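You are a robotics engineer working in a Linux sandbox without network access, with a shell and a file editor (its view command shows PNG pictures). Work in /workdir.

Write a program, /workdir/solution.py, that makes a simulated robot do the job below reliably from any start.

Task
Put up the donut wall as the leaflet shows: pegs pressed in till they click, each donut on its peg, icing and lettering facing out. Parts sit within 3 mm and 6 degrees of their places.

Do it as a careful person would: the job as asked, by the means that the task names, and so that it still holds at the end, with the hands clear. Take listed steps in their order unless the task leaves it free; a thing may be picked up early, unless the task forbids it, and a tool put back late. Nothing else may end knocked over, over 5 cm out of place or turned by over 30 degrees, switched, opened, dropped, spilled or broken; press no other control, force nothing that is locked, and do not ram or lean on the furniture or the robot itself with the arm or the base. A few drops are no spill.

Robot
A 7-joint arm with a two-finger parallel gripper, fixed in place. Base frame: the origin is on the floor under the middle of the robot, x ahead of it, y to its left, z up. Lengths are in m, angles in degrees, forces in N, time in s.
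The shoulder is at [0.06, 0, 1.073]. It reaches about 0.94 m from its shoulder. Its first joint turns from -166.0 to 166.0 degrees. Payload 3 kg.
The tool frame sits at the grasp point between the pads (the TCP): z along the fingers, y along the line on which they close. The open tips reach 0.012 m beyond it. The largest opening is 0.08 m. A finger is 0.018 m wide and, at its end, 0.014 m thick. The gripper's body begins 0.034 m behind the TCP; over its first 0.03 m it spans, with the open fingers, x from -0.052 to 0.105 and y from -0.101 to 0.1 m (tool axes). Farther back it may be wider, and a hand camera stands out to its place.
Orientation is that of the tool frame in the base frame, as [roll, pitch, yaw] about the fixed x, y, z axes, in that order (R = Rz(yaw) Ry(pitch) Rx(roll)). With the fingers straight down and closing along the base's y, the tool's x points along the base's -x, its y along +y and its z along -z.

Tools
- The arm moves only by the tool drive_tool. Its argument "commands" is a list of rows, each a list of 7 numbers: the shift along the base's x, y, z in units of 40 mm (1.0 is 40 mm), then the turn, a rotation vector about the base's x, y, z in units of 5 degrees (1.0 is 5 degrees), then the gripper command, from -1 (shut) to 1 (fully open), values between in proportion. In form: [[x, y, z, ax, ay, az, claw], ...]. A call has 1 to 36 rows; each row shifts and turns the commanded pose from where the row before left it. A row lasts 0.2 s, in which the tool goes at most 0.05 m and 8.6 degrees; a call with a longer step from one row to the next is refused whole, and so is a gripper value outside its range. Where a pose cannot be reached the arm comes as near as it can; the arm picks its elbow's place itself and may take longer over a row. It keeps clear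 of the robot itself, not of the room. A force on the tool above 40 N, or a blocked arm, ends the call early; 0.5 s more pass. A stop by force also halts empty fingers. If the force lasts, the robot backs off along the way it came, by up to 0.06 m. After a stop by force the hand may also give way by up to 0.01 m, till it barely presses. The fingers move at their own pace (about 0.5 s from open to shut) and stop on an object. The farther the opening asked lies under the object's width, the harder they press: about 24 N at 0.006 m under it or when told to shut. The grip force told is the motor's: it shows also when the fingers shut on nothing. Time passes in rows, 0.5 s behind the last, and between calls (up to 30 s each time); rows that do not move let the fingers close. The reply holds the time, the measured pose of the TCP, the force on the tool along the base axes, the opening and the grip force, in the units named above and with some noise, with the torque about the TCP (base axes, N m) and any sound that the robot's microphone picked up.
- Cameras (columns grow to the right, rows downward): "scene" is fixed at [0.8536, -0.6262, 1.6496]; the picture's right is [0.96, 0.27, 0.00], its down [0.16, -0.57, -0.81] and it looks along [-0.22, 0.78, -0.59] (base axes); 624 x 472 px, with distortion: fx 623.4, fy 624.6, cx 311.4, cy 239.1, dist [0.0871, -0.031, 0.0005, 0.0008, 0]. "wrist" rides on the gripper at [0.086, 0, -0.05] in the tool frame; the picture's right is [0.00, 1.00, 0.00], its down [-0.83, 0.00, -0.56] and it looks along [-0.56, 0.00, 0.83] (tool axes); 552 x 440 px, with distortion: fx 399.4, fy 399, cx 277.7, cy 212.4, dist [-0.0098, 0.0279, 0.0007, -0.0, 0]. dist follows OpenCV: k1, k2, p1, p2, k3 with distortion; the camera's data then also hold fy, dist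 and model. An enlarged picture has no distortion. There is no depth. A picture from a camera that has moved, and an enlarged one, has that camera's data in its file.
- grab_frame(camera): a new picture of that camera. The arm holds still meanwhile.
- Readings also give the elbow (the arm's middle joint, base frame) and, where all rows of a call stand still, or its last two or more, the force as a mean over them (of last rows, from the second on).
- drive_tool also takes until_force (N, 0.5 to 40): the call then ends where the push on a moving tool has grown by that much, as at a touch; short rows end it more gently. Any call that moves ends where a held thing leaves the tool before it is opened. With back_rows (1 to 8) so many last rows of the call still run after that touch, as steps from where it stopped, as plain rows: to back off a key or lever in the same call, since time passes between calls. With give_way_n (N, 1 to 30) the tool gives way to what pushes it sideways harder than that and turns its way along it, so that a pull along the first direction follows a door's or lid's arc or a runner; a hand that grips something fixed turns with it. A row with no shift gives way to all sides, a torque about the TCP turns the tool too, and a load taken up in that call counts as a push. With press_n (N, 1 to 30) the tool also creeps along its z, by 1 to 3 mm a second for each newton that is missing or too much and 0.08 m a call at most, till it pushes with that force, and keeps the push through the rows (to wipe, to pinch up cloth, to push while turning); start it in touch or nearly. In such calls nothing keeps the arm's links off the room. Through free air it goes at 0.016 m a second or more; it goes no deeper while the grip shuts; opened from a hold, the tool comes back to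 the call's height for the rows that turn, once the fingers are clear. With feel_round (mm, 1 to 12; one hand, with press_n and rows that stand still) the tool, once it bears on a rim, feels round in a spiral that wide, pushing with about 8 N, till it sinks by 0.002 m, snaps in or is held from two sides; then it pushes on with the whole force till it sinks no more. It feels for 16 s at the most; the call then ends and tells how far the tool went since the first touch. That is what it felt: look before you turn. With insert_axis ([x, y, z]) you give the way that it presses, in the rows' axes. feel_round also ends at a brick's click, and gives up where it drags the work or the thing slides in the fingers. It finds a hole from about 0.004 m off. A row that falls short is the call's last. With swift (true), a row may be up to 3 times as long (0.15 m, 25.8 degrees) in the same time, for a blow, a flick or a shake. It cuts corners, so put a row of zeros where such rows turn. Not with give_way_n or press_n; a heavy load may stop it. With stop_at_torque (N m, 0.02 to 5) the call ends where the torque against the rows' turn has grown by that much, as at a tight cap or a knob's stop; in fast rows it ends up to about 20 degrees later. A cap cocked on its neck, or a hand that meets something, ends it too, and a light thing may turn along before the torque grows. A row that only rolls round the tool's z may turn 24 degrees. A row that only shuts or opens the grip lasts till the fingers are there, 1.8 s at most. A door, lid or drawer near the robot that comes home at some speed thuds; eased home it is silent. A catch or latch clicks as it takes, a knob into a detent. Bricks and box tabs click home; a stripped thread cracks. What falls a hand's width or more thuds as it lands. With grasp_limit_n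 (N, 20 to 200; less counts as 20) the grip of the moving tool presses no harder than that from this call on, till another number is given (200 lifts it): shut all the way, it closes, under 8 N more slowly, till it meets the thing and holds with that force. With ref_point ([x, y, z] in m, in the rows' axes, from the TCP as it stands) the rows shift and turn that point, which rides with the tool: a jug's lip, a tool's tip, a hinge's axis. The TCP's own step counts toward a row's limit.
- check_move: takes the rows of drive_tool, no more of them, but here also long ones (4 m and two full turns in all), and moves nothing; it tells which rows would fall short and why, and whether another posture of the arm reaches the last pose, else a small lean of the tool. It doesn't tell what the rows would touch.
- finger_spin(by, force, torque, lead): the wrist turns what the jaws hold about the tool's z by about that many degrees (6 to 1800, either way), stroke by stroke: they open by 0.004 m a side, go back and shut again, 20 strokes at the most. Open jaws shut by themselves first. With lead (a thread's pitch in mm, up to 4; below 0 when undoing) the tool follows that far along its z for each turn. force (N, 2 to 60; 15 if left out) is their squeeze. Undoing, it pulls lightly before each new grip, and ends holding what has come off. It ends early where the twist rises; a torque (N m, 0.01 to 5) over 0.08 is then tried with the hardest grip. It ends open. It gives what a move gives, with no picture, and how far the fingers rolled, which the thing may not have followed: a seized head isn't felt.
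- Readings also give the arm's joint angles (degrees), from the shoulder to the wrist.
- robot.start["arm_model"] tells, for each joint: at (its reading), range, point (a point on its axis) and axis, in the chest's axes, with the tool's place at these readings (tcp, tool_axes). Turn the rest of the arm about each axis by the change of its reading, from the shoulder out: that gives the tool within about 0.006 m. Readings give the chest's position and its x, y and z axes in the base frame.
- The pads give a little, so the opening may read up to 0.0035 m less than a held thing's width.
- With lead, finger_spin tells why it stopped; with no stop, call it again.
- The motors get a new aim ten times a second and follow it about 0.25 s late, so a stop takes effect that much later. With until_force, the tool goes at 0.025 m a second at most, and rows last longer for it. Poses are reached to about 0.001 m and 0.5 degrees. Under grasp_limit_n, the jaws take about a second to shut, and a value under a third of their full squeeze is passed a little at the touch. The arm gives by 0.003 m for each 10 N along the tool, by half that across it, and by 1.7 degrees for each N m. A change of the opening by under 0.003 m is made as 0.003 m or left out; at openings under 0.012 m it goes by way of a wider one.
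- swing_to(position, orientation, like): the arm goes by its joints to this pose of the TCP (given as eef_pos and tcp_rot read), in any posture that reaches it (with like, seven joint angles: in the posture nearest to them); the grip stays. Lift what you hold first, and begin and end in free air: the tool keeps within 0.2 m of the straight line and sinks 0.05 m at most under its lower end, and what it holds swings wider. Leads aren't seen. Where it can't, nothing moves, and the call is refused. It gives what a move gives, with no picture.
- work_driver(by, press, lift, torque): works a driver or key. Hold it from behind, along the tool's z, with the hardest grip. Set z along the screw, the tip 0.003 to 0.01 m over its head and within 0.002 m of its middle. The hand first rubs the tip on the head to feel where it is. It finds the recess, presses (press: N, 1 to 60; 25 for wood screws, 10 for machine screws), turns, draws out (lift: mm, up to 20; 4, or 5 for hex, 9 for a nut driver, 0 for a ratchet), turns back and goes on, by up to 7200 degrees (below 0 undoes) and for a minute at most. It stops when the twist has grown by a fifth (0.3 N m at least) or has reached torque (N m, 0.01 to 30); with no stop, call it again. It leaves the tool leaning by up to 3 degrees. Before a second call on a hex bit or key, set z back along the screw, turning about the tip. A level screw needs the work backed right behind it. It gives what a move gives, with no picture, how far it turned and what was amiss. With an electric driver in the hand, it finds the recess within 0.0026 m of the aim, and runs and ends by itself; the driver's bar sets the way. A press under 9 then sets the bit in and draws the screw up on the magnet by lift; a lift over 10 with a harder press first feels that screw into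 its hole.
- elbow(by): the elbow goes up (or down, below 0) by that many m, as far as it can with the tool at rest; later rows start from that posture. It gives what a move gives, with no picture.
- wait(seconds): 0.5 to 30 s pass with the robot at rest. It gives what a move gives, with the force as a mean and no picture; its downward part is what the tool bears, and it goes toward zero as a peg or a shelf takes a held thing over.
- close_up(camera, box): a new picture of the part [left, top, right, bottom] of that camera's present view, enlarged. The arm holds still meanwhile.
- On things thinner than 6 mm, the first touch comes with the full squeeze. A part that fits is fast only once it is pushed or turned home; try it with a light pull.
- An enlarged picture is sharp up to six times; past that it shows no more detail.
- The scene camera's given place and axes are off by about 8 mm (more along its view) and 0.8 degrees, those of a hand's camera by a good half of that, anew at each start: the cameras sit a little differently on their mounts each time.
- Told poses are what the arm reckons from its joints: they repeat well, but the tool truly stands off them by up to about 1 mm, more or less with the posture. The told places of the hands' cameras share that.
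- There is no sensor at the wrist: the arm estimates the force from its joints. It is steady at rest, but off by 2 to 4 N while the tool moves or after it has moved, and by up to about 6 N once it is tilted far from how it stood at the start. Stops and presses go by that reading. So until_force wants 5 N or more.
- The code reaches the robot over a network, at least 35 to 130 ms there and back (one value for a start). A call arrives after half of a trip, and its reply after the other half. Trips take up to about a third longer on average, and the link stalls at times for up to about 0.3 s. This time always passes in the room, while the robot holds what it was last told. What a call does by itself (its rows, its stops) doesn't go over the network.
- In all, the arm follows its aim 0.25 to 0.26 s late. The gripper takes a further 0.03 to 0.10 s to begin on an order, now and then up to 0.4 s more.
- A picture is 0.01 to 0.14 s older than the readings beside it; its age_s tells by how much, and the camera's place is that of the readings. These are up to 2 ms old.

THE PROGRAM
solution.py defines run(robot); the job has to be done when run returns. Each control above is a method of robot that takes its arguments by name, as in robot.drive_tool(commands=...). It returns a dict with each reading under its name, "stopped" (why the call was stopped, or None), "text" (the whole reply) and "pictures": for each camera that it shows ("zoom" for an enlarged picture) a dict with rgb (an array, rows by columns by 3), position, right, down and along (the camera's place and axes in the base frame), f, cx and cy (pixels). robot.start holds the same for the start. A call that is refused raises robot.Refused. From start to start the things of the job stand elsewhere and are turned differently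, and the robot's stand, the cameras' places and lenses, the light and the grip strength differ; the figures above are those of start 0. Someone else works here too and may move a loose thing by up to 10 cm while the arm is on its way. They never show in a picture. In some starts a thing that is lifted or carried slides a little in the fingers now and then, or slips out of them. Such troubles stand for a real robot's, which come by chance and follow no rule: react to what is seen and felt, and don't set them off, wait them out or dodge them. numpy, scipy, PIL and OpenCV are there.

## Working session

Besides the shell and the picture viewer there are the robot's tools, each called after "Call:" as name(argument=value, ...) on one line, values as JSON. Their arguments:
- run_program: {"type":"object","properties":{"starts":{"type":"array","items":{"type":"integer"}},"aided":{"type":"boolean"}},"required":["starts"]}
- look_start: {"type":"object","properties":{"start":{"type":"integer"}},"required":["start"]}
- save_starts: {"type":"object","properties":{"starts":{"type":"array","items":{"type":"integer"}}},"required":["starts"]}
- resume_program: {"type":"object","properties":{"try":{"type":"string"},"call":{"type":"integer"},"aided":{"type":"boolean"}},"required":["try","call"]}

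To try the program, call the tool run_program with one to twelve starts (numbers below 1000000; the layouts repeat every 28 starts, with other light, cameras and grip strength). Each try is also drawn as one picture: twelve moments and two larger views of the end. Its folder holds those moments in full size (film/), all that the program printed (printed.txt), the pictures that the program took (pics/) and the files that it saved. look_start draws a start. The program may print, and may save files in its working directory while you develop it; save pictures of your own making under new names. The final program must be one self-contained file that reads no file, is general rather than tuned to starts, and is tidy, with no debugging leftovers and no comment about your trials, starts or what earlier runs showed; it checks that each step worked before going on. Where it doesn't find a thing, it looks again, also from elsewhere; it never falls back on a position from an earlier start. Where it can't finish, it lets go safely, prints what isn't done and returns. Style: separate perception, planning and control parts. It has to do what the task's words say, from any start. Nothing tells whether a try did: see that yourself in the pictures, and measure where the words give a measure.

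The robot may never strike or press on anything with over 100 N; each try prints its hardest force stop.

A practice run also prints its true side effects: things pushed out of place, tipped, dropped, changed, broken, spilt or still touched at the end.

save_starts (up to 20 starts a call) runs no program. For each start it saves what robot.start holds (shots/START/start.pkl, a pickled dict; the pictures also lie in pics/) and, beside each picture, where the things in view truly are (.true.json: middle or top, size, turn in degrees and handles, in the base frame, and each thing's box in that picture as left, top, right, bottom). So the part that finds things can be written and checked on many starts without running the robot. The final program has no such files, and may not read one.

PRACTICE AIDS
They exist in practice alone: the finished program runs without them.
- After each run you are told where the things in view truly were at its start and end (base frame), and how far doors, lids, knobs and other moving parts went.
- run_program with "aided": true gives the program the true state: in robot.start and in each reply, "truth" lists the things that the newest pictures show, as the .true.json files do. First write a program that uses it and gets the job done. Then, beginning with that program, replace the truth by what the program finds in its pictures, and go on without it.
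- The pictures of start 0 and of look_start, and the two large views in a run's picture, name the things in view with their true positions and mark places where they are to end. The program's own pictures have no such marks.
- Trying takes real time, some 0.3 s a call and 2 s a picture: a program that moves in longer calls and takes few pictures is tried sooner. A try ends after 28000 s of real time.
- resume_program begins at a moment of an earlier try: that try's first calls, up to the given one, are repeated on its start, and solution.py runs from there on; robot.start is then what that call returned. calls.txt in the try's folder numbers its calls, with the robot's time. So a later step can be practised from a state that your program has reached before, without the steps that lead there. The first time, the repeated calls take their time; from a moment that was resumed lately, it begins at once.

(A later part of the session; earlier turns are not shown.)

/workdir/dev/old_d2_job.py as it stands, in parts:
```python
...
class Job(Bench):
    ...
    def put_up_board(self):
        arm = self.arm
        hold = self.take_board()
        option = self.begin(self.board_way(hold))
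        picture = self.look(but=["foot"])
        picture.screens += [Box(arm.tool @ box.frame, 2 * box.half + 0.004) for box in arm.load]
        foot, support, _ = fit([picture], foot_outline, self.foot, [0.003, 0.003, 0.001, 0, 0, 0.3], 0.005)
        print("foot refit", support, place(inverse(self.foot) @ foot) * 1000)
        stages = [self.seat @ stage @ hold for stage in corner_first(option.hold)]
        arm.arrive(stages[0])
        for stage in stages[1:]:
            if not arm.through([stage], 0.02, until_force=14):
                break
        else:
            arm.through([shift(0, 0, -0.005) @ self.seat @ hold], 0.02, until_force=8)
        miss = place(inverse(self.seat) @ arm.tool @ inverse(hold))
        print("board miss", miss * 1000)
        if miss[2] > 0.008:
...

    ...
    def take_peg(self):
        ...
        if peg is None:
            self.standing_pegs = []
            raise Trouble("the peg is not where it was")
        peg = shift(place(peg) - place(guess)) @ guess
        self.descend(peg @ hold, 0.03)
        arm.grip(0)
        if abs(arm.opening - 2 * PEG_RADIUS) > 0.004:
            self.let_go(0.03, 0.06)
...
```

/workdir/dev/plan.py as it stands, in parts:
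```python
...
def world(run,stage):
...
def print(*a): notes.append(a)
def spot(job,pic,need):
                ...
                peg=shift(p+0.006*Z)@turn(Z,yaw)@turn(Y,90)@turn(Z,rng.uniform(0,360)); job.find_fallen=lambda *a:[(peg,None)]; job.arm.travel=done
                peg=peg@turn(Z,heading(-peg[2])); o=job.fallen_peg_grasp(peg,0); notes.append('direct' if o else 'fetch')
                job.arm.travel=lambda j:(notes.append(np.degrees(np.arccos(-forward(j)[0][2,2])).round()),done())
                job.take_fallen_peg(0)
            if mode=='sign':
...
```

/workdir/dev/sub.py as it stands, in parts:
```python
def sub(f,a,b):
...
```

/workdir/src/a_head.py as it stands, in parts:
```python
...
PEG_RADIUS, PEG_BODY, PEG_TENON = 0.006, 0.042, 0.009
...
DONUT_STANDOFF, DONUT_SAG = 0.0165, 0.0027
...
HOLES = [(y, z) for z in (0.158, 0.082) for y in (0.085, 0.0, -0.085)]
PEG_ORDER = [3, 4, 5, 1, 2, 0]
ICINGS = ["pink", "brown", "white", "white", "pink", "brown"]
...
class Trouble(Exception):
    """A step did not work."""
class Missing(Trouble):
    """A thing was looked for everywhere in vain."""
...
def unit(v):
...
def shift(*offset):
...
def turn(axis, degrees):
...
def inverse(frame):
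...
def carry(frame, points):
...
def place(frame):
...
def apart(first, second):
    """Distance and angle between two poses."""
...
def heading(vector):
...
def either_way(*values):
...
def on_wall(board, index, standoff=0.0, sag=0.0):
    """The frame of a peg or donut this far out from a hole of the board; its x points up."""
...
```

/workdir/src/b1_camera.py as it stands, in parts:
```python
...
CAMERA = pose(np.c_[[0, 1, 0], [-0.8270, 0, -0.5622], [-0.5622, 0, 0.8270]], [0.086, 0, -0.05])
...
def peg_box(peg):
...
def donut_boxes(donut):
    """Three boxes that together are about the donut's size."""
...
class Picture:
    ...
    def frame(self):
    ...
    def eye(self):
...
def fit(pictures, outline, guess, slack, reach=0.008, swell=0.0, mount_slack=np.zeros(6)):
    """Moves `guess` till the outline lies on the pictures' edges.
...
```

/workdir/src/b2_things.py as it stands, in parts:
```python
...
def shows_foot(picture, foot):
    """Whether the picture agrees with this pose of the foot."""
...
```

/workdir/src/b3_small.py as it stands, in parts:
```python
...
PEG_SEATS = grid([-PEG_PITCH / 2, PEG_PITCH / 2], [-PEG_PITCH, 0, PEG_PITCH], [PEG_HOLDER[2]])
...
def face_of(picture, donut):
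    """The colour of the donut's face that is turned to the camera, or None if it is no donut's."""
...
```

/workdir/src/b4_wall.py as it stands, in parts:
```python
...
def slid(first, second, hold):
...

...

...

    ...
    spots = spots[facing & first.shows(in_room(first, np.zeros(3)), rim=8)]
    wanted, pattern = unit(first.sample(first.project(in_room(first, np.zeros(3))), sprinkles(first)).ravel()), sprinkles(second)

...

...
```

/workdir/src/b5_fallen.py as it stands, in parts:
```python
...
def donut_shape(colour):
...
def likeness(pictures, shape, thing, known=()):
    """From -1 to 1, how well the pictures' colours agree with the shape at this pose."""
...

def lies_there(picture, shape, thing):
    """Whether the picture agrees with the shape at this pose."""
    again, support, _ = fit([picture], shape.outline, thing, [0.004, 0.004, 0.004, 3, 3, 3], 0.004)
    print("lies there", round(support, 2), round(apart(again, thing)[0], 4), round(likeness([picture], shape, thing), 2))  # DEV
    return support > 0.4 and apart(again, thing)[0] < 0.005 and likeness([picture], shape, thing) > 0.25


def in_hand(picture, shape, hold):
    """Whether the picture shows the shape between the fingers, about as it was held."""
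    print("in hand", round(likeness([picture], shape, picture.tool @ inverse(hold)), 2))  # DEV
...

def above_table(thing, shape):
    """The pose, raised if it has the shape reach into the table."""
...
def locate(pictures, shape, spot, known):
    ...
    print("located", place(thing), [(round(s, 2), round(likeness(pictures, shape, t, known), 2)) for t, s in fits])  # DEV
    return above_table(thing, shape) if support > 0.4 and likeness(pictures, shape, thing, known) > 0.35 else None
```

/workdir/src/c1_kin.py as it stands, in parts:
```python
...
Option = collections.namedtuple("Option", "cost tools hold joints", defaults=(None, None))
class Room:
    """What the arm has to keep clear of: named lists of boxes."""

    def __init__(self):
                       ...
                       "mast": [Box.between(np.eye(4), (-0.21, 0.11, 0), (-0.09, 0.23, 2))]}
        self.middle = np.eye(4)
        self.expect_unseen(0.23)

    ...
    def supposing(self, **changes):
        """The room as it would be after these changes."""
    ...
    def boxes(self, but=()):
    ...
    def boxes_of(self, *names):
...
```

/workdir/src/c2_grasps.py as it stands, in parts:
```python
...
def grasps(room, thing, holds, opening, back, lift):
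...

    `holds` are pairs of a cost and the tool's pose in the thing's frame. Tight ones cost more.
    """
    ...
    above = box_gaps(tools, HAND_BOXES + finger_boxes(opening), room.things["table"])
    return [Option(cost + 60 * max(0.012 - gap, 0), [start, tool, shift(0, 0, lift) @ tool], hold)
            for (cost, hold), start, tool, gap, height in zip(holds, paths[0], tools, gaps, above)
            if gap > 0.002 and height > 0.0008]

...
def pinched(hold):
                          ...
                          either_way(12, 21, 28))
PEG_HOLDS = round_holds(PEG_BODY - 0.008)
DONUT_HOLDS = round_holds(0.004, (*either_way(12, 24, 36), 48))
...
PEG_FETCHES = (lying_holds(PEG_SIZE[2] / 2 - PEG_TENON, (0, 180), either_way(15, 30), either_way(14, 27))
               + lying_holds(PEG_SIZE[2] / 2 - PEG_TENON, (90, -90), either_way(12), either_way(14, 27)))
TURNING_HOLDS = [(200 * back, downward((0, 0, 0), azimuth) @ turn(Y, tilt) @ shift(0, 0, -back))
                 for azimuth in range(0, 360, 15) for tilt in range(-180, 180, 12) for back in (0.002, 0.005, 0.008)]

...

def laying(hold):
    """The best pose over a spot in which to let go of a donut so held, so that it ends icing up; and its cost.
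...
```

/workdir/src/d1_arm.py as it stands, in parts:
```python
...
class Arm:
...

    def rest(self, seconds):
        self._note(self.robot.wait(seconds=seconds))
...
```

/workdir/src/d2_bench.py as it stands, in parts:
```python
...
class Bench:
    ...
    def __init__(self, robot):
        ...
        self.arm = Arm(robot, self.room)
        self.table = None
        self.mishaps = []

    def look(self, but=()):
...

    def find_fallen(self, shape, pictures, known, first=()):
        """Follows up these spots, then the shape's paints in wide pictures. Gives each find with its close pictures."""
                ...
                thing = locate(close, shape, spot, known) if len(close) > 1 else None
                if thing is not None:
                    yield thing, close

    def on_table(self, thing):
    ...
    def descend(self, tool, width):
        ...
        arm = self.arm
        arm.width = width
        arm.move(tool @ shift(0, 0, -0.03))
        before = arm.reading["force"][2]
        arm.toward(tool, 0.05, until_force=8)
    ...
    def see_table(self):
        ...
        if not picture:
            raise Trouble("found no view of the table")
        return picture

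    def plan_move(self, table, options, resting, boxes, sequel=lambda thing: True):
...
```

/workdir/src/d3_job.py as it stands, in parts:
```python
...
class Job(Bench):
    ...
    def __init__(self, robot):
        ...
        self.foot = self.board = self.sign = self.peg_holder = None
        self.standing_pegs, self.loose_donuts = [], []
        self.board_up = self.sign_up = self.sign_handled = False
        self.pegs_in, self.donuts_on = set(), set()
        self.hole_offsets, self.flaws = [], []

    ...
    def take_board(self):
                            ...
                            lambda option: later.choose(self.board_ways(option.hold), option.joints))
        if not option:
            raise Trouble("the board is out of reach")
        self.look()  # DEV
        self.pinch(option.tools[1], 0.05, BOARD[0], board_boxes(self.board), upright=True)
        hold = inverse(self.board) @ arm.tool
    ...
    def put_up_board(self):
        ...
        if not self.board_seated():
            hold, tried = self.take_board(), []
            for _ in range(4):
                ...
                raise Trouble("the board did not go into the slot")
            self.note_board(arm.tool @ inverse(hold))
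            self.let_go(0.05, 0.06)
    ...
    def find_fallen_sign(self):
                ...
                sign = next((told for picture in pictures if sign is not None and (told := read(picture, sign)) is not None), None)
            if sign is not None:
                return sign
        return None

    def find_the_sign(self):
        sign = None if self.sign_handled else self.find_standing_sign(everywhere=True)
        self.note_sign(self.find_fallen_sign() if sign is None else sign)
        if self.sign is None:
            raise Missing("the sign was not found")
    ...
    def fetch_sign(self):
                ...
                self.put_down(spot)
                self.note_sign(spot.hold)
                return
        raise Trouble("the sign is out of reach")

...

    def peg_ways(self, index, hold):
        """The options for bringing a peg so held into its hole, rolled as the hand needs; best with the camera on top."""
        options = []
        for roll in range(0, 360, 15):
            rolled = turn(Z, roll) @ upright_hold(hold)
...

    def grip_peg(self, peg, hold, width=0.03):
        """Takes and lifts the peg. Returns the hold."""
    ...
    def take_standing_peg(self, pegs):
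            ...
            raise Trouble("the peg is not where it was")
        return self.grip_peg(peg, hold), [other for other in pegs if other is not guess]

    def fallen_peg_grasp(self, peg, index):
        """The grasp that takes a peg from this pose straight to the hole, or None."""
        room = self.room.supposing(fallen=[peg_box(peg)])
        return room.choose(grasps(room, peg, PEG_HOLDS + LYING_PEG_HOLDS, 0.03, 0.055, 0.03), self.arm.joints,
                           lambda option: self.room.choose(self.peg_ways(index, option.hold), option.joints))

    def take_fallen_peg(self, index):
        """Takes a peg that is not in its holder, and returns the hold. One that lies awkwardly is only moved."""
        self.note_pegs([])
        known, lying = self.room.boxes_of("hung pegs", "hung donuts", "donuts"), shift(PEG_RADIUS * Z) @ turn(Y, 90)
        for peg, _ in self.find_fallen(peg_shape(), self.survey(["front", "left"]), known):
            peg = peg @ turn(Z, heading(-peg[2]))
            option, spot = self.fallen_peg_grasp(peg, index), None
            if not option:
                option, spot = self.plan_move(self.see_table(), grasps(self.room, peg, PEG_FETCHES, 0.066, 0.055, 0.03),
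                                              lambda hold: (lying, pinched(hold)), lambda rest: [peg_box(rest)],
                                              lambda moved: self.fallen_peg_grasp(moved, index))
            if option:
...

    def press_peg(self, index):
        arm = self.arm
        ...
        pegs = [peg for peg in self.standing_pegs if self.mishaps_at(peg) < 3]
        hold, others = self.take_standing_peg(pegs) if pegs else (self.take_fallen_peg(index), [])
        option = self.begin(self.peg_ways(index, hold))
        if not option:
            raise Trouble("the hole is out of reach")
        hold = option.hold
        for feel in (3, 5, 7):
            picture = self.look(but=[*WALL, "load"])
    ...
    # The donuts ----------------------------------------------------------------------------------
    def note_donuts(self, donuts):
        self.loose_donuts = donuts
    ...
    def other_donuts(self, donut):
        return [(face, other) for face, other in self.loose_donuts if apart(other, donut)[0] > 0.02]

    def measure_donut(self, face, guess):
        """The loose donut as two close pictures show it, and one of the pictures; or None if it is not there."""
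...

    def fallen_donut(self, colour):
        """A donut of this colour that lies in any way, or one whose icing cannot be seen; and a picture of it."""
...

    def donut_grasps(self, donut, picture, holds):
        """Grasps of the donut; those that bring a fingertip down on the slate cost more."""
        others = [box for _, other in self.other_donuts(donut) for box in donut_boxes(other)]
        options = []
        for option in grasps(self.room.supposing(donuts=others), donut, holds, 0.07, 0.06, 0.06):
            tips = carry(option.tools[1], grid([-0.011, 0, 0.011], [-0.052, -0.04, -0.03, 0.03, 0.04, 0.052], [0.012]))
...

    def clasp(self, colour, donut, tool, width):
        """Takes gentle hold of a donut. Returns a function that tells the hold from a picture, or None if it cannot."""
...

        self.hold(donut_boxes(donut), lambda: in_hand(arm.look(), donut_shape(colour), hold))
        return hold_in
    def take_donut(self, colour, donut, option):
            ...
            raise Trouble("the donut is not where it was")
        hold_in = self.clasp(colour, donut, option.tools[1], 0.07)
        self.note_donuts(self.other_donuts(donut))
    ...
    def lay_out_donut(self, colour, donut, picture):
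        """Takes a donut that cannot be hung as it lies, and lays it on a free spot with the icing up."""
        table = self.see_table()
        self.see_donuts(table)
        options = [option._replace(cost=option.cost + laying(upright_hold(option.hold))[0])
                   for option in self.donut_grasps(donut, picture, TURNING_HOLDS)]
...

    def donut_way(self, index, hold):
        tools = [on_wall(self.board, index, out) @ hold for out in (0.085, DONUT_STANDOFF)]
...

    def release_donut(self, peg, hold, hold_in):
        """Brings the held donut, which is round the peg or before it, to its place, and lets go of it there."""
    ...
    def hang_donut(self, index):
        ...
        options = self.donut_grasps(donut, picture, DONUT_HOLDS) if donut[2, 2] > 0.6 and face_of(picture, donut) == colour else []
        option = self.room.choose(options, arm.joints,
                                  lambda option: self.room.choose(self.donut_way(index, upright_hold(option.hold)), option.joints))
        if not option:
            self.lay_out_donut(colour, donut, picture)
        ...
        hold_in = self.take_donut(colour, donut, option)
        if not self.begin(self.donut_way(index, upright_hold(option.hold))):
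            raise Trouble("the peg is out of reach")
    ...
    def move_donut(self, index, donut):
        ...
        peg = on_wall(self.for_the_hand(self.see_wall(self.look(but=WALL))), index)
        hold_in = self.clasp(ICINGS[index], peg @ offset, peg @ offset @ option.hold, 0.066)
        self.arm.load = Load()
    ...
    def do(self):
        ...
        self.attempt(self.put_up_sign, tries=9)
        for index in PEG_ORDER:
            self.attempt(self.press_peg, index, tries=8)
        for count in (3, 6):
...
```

View /workdir/dev/g.png

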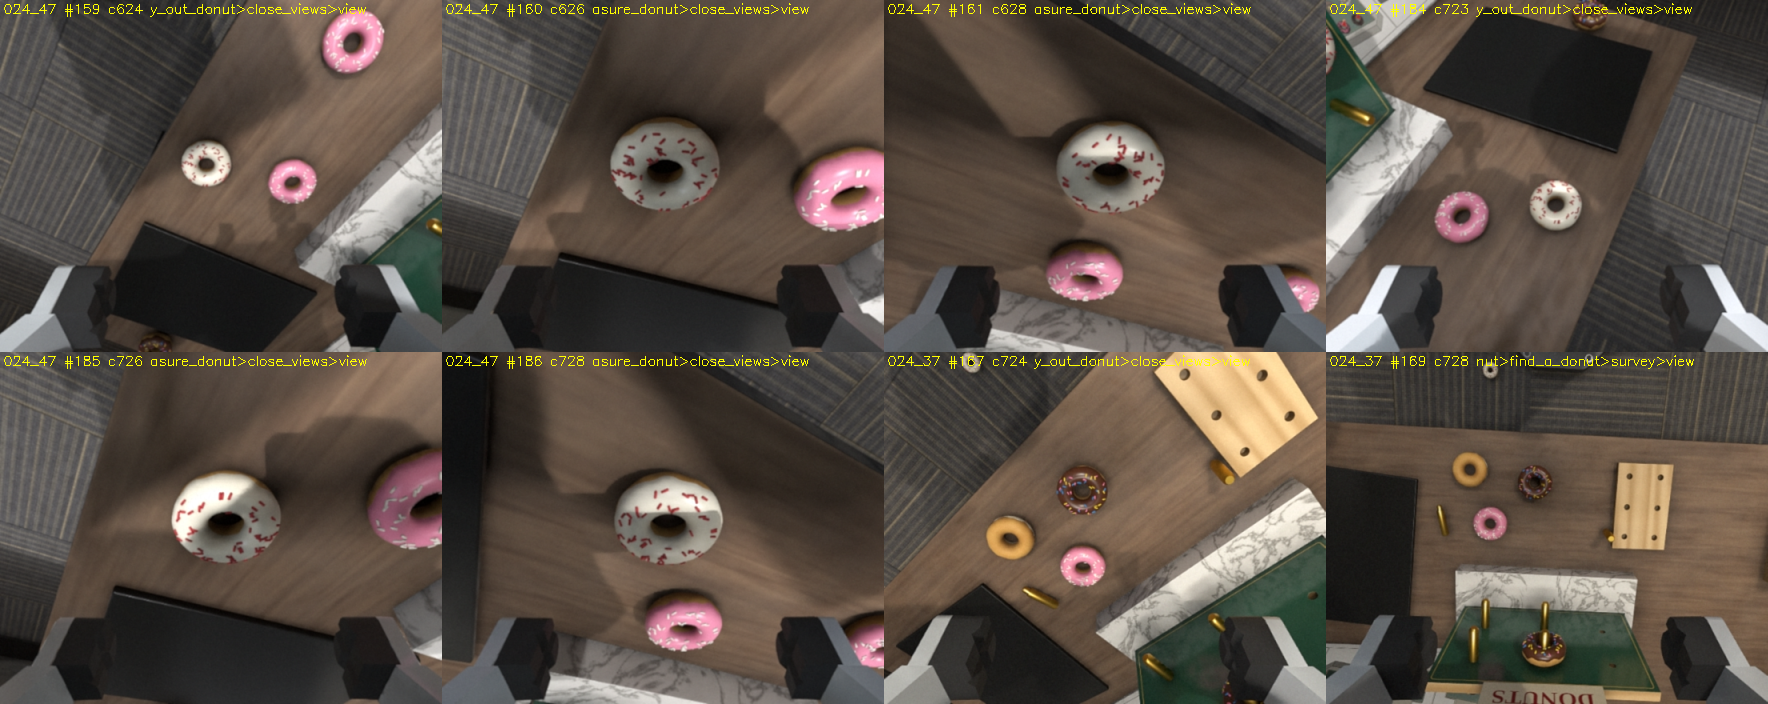

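```bash
cd /workdir && cat > dev/e.py <<'E'
exec(open('dev/sub.py').read())
def between(f,a,b,new):
    s=open('src/'+f).read(); i=s.index(a); j=s.index(b,i); open('src/'+f,'w').write(s[:i]+new+s[j:])
sub('a_head.py','PEG_ORDER = [3, 4, 5, 1, 2, 0]','PEG_ORDER = [5, 4, 3, 1, 2, 0]')
# perception
between('b5_fallen.py','def lies_there','def above_table','''def lies_there(picture, shape, thing):
    """Whether the picture agrees with the shape at this pose, as far as it can tell without depth."""
    again, support, _ = fit([picture], shape.outline, thing, [0.003, 0.003, 0.003, 3, 3, 3], 0.004, swell=0.5)
    aside = np.linalg.norm(np.cross(place(again) - place(thing), unit(place(thing) - picture.eye)))
    print("lies there", round(support, 2), round(aside, 4), round(likeness([picture], shape, thing), 2))  # DEV
    return support > 0.4 and aside < 0.004 and likeness([picture], shape, thing) > 0.1


''')
sub('b5_fallen.py','if support > 0.4 and likeness(pictures, shape, thing, known) > 0.35 else None','if support > 0.5 and likeness(pictures, shape, thing, known) > 0.2 else None')
sub('b4_wall.py','''    wanted, pattern = unit(''','''    if len(spots) < 20:
        return None
    wanted, pattern = unit(''')
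# planning
sub('c1_kin.py','''        self.middle = np.eye(4)
''','''        self.middle, self.grasps_tried = np.eye(4), []
''')
sub('c1_kin.py','''    """What the arm has to keep clear of: named lists of boxes."""''','''    """What the arm has to keep clear of, as named lists of boxes; and where the fingers have been already."""''')
sub('c2_grasps.py','''in the thing's frame. Tight ones cost more.''','''in the thing's frame. Tight ones cost more, as do those tried before.''')
sub('c2_grasps.py','''    return [Option(cost + 60 * max(0.012 - gap, 0), [start, tool, shift(0, 0, lift) @ tool], hold)
            for (cost, hold), start, tool, gap, height in zip(holds, paths[0], tools, gaps, above)
''','''    repeats = sum(((np.linalg.norm(tools[:, :3, 3] - place(tried), axis=1) < 0.015) & (np.abs(tools[:, :3, 1] @ tried[:3, 1]) > 0.95)
                   & (tools[:, :3, 2] @ tried[:3, 2] > 0.9) for tried in room.grasps_tried), np.zeros(len(tools)))
    return [Option(cost + 60 * max(0.012 - gap, 0) + 1.5 * repeat, [start, tool, shift(0, 0, lift) @ tool], hold)
            for (cost, hold), start, tool, gap, height, repeat in zip(holds, paths[0], tools, gaps, above, repeats)
''')
sub('c2_grasps.py','''PEG_HOLDS = round_holds(PEG_BODY - 0.008)''','''PEG_HOLDS = [(0.15 * tilt, downward((0, 0, PEG_BODY - 0.008), azimuth) @ turn(Y, -tilt))
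             for azimuth in range(0, 360, 15) for tilt in (0, 10, 20)]''')
sub('c2_grasps.py','''either_way(12), either_way(14, 27)))
''','''either_way(12), either_way(14, 27))
               + [(2, turn(X, 180) @ downward((0, 0, -0.006), azimuth) @ turn(Y, 44)) for azimuth in range(0, 360, 20)])
''')
sub('c2_grasps.py','''def laying(hold):''','''def on_its_side(hold):
    """The pose over a spot in which a peg lies, and the same hold on it with the hand on top."""
    hold = pinched(hold) if hold[0, 2] > 0.8 else hold
    return shift(PEG_RADIUS * Z) @ turn(Y, 90), turn(Z, -heading(hold[:, 2])) @ hold


def laying(hold):''')
# control
sub('d1_arm.py','''    def rest(self, seconds):''','''    def feels_something(self):
        """Whether the fingers, which are not shut, still press on anything."""
        return any(self.robot.wait(seconds=0.5)["grip_force"] > 0.45 for _ in range(3))

    def rest(self, seconds):''')
sub('d2_bench.py','''        self.table = None
        self.mishaps = []
''','''        self.table = None
        self.loose_donuts, self.mishaps = [], []
''')
s=open('src/d3_job.py').read(); i=s.index('    def note_donuts'); j=s.index('    def measure_donut'); part=s[i:j]
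open('src/d3_job.py','w').write(s[:i]+s[j:])
sub('d2_bench.py','    def find_fallen(',part.replace('apart(other, donut)[0] > 0.02]','apart(other, donut)[0] > 0.033]')+'    def find_fallen(')
sub('d3_job.py','self.standing_pegs, self.loose_donuts = [], []','self.standing_pegs = []')
sub('d2_bench.py','''                if thing is not None:
                    yield thing, close''','''                if thing is not None:
                    self.see_donuts(close[0])
                    yield thing, close''')
sub('d2_bench.py','''            raise Trouble("found no view of the table")
''','''            raise Trouble("found no view of the table")
        self.see_donuts(picture)
''')
sub('d2_bench.py','''        arm.width = width
        arm.move(tool @ shift(0, 0, -0.03))''','''        arm.width = width
        self.room.grasps_tried.append(tool)
        arm.move(tool @ shift(0, 0, -0.03))''')
# board
between('d3_job.py','            hold, tried = self.take_board(), []','            self.note_board(arm.tool @ inverse(hold))','''            hold = self.take_board()
            option = self.begin([way._replace(cost=5 * self.corners_tried.count(way.hold)) for way in self.board_ways(hold)])
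            if not option:
                raise Trouble("the slot is out of reach")
            if not shows_foot(self.look(but=["foot"]), self.foot):
                self.put_back()
                self.note_board(self.board)
                self.find_the_foot()
                self.calibrate_camera()
                raise Trouble("the foot is not where it was")
            self.corners_tried.append(option.hold)
            if self.slot_board(hold, option.hold) > 0.01:
                arm.move(shift(0, 0, 0.05) @ arm.tool, speed=0.08)
                raise Trouble("the board did not go into the slot")
''')
sub('d3_job.py','self.hole_offsets, self.flaws = [], []','self.corners_tried, self.hole_offsets, self.flaws = [], [], []')
# sign
sub('d3_job.py','''            if sign is not None:
                return sign
        return None

    def find_the_sign''','''            if sign is not None:
                self.note_sign(sign)
                with contextlib.suppress(Missing):
                    self.find_the_pegs()
                return sign
        return None

    def find_the_sign''')
sub('d3_job.py','''                self.note_sign(spot.hold)
''','''                self.note_sign(spot.hold)
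                self.sign_handled = not upright
''')
# pegs
between('d3_job.py','    def peg_ways','    def grip_peg','''    def peg_ways(self, hold):
        """The options for bringing a peg so held into a free hole, rolled as the hand needs; best with the camera on top."""
        options = []
        for rank, index in enumerate(index for index in PEG_ORDER if index not in self.pegs_in):
            for roll in range(0, 360, 15):
                rolled = turn(Z, roll) @ upright_hold(hold)
                tools = [on_wall(self.seat, index, out) @ rolled for out in (0.06, 0)]
                tools.append(tools[1] @ shift(0, 0, -0.06))
                gap = self.room.hand_gap(tools, 0.03).min()
                if gap > 0.003:
                    options.append(Option(rank + 25 * (0.15 - place(rolled @ CAMERA)[0]) + 0.02 * min(roll, 360 - roll)
                                          + 200 * max(0.008 - gap, 0), tools, (index, rolled)))
        return options

''')
sub('d3_job.py','''        if not option:
            raise Trouble("no peg is within reach")
        (guess, hold), self.standing_pegs = option.hold, []
''','''        self.standing_pegs = []
        if not option:
            self.mishaps += pegs
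            raise Trouble("no peg is within reach")
        guess, hold = option.hold
''')
sub('d3_job.py','''        return self.grip_peg(peg, hold), [other for other in pegs if other is not guess]
''','''        hold, others = self.grip_peg(peg, hold), [other for other in pegs if other is not guess]
        self.note_pegs(others)
        self.standing_pegs = []
        return hold, others
''')
sub('d3_job.py','''    def fallen_peg_grasp(self, peg, index):
        """The grasp that takes a peg from this pose straight to the hole, or None."""
        room = self.room.supposing(fallen=[peg_box(peg)])
        return room.choose(grasps(room, peg, PEG_HOLDS + LYING_PEG_HOLDS, 0.03, 0.055, 0.03), self.arm.joints,
                           lambda option: self.room.choose(self.peg_ways(index, option.hold), option.joints))

    def take_fallen_peg(self, index):''','''    def fallen_peg_grasp(self, peg):
        """The grasp that takes a peg from this pose straight to a hole, or None."""
        room = self.room.supposing(fallen=[peg_box(peg)])
        return room.choose_first(grasps(room, peg, PEG_HOLDS + LYING_PEG_HOLDS, 0.03, 0.055, 0.03), self.arm.joints,
                                 lambda option: self.room.choose(self.peg_ways(option.hold), option.joints))[0]

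    def take_fallen_peg(self):''')
sub('d3_job.py','''        known, lying = self.room.boxes_of("hung pegs", "hung donuts", "donuts"), shift(PEG_RADIUS * Z) @ turn(Y, 90)
''','''        known = self.room.boxes_of("hung pegs", "hung donuts", "donuts")
''')
sub('d3_job.py','self.fallen_peg_grasp(peg, index), None','self.fallen_peg_grasp(peg), None')
sub('d3_job.py','''                                              lambda hold: (lying, pinched(hold)), lambda rest: [peg_box(rest)],
                                              lambda moved: self.fallen_peg_grasp(moved, index))''','''                                              on_its_side, lambda rest: [peg_box(rest)], self.fallen_peg_grasp)''')
sub('d3_job.py','''    def press_peg(self, index):''','''    def press_peg(self):''')
sub('d3_job.py','''(self.take_fallen_peg(index), [])
        option = self.begin(self.peg_ways(index, hold))
        if not option:
            raise Trouble("the hole is out of reach")
        hold = option.hold
''','''(self.take_fallen_peg(), [])
        option = self.begin(self.peg_ways(hold))
        if not option:
            raise Trouble("no hole is within reach")
        index, hold = option.hold
''')
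sub('d3_job.py','''        for index in PEG_ORDER:
            self.attempt(self.press_peg, index, tries=8)''','''        for _ in HOLES:
            self.attempt(self.press_peg, tries=9)''')
# donuts
between('d3_job.py','    def fallen_donut','    def donut_grasps','''    def short_of(self, colour):
        """Whether more donuts of this colour have yet to be hung than are known to lie with their icing up."""
        return (sum(face == colour for face, _ in self.loose_donuts) + sum(ICINGS[index] == colour for index in self.donuts_on)
                < ICINGS.count(colour))

    def donut_search(self, colour, everywhere, known):
        """Wide pictures, for as long as a donut of this colour is missing. `known` is kept up with those that are not."""
        surveys = self.survey(["right", "front"], everywhere=everywhere)
        while self.short_of(colour) and (picture := next(surveys, None)):
            self.see_donuts(picture)
            known[:] = self.room.boxes_of("hung pegs", "hung donuts") + [
                box for face, donut in self.loose_donuts if face != "dough" for box in donut_boxes(donut)]
            if self.short_of(colour):
                yield picture

    def fallen_donut(self, colour):
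        """A missing donut of this colour, however it lies, and a picture of it; or None."""
        known = []
        list(self.donut_search(colour, False, known))
        for donut, close in self.find_fallen(donut_shape(colour), self.donut_search(colour, True, known), known):
            if donut[2, 2] < 0.8 or face_of(close[0], donut) in (colour, None):
                return donut, close[0]
        return None

    def find_a_donut(self, colour):
        """A fallen donut comes first, since it would be in the way of the others."""
        for find in (self.fallen_donut, self.flat_donut) * 2:
            if found := find(colour):
                return found
        raise Missing(f"no {colour} donut was found")

''')
sub('d3_job.py','''    def clasp(self, colour, donut, tool, width):''','''    def clasp(self, donut, tool, width):''')
sub('d3_job.py','''lambda: in_hand(arm.look(), donut_shape(colour), hold))''','''lambda: arm.feels_something() or hold_in(arm.look()) is not None)''')
sub('d3_job.py','self.clasp(colour, donut, option.tools[1], 0.07)','self.clasp(donut, option.tools[1], 0.07)')
sub('d3_job.py','self.clasp(ICINGS[index], peg @ offset','self.clasp(peg @ offset')
sub('d3_job.py','''        table = self.see_table()
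        self.see_donuts(table)
''','''        table = self.see_table()
''')
between('d3_job.py','    def donut_way','    def release_donut','''    def donut_way(self, room, index, hold):
        tools = [on_wall(self.board, index, out) @ upright_hold(hold) for out in (0.085, DONUT_STANDOFF)]
        return [Option(0, tools)] if room.hand_gap(tools, 0.064, but=["hung donuts"]).min() > 0.002 else []

''')
sub('d3_job.py','''        option = self.room.choose(options, arm.joints,
                                  lambda option: self.room.choose(self.donut_way(index, upright_hold(option.hold)), option.joints))
''','''        room = self.without(donut)
        option = room.choose(options, arm.joints, lambda option: room.choose(self.donut_way(room, index, option.hold), option.joints))
''')
sub('d3_job.py','self.begin(self.donut_way(index, upright_hold(option.hold)))','self.begin(self.donut_way(self.room, index, option.hold))')
sub('d3_job.py','''        others = [box for _, other in self.other_donuts(donut) for box in donut_boxes(other)]
        options = []
        for option in grasps(self.room.supposing(donuts=others), donut, holds, 0.07, 0.06, 0.06):''','''        options = []
        for option in grasps(self.without(donut), donut, holds, 0.07, 0.06, 0.06):''')
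sub('d3_job.py','''    def donut_grasps(''','''    def without(self, donut):
        """The room as it will be once this donut is taken."""
        return self.room.supposing(donuts=[box for _, other in self.other_donuts(donut) for box in donut_boxes(other)])

    def donut_grasps(''')
E
python dev/e.py && sh mk.sh && sed -i 's/job.fallen_peg_grasp(peg,0)/job.fallen_peg_grasp(peg)/; s/job.take_fallen_peg(0)/job.take_fallen_peg()/' dev/plan.py && timeout 250 python -u dev/plan.py peg 3 | cut -c1-100
cat > dev/t71.py <<'E'
exec(open('/workdir/dev/plan0.py').read())
# reach of every standing peg and hole choice
for run in sorted(glob.glob('runs/024_start*')):
    job,pic=world(run,1); job.pegs_in=set(); job.note_wall(job.seat); pegs=[job.peg_holder@shift(s) for s in PEG_SEATS]; out=[]; q=job.arm.joints; t0=time.time()
    while pegs:
        job.note_pegs(pegs); opts=[]
        for k,peg in enumerate(pegs): opts+=[o._replace(cost=o.cost+8*carry(inverse(job.foot),place(peg))[1],hold=(k,o.hold)) for o in grasps(job.room,peg,PEG_HOLDS,0.03,0.055,0.03)]
        o=job.room.choose(opts,q)
        if not o: out.append('NO GRASP'); break
        pegs.pop(o.hold[0]); job.note_pegs(pegs); w=job.room.choose(job.peg_ways(o.hold[1]),o.joints)
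        if not w: out.append('NO HOLE'); break
        out.append('h%d t%.0f r%.0f'%(w.hold[0],np.degrees(np.arccos(min(1,-o.hold[1][2,2]))),heading(w.hold[1][:,1])+90)); q=w.joints; job.pegs_in.add(w.hold[0]); job.note_wall(job.seat)
    print(run[-2:],out,round(time.time()-t0))
E
timeout 300 python -u dev/t71.py
```

```text
29 0 [-0.13  0.04] ok 2.0s ['fetch', np.float64(27.0)] 0.0
29 1 [-0.2  -0.01] ok 0.3s ['direct', np.float64(0.0)] 0.0
29 2 [-0.14 -0.18] ok 0.2s ['direct', np.float64(0.0)] 0.0
32 0 [-0.11  0.04] ok 0.3s ['direct', np.float64(12.0)] 0.0
32 1 [-0.12  0.09] ok 0.5s ['direct', np.float64(0.0)] 0.0
32 2 [-0.12 -0.1 ] ok 0.4s ['direct', np.float64(0.0)] 0.0
36 0 [-0.14 -0.18] ok 0.3s ['direct', np.float64(0.0)] 0.28
36 1 [-0.17 -0.1 ] ok 0.8s ['direct', np.float64(0.0)] 0.28
36 2 [-0.13  0.03] ok 2.8s ['fetch', np.float64(27.0)] 0.28
37 0 [-0.1   0.07] ok 2.2s ['fetch', np.float64(0.0)] 0.0
37 1 [-0.26 -0.12] ok 0.3s ['direct', np.float64(12.0)] 0.0
37 2 [-0.23  0.24] ok 0.3s ['direct', np.float64(12.0)] 0.0
39 0 [-0.18  0.24] ok 0.3s ['direct', np.float64(0.0)] 0.0
39 1 [-0.23  0.01] ok 0.5s ['direct', np.float64(0.0)] 0.0
39 2 [-0.15 -0.12] ok 0.4s ['direct', np.float64(0.0)] 0.0
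48 0 [-0.13 -0.1 ] ok 3.9s ['fetch', np.float64(27.0)] 0.0
48 1 [-0.2  -0.11] ok 0.3s ['direct', np.float64(0.0)] 0.0
48 2 [-0.21 -0.14] ok 0.7s ['direct', np.float64(0.0)] 0.0
29 ['h5 t0 r-0', 'h4 t0 r-0', 'h1 t0 r0', 'h2 t0 r0', 'h3 t0 r-15', 'h0 t0 r0'] 6
32 ['h5 t0 r0', 'h4 t0 r-0', 'h3 t0 r0', 'h1 t0 r0', 'h2 t0 r0', 'h0 t0 r0'] 6
35 ['h5 t0 r0', 'h4 t0 r-0', 'h3 t0 r0', 'h2 t0 r0', 'h1 t0 r0', 'h0 t0 r0'] 5
36 ['h5 t0 r0', 'h4 t0 r-0', 'h3 t0 r0', 'h1 t0 r0', 'h2 t0 r0', 'h0 t0 r0'] 5
37 ['h5 t0 r0', 'h4 t0 r-0', 'h3 t0 r-15', 'h1 t0 r0', 'h2 t0 r0', 'h0 t0 r0'] 6
41 ['h5 t0 r-0', 'h4 t0 r0', 'h3 t0 r0', 'h1 t0 r0', 'h2 t0 r0', 'h0 t0 r0'] 6
47 ['h5 t0 r0', 'h4 t0 r-0', 'h3 t0 r0', 'h1 t0 r0', 'h2 t0 r0', 'h0 t0 r0'] 6
53 ['h5 t0 r0', 'h4 t0 r0', 'h3 t0 r0', 'h1 t0 r0', 'h2 t0 r0', 'h0 t10 r30'] 3
```

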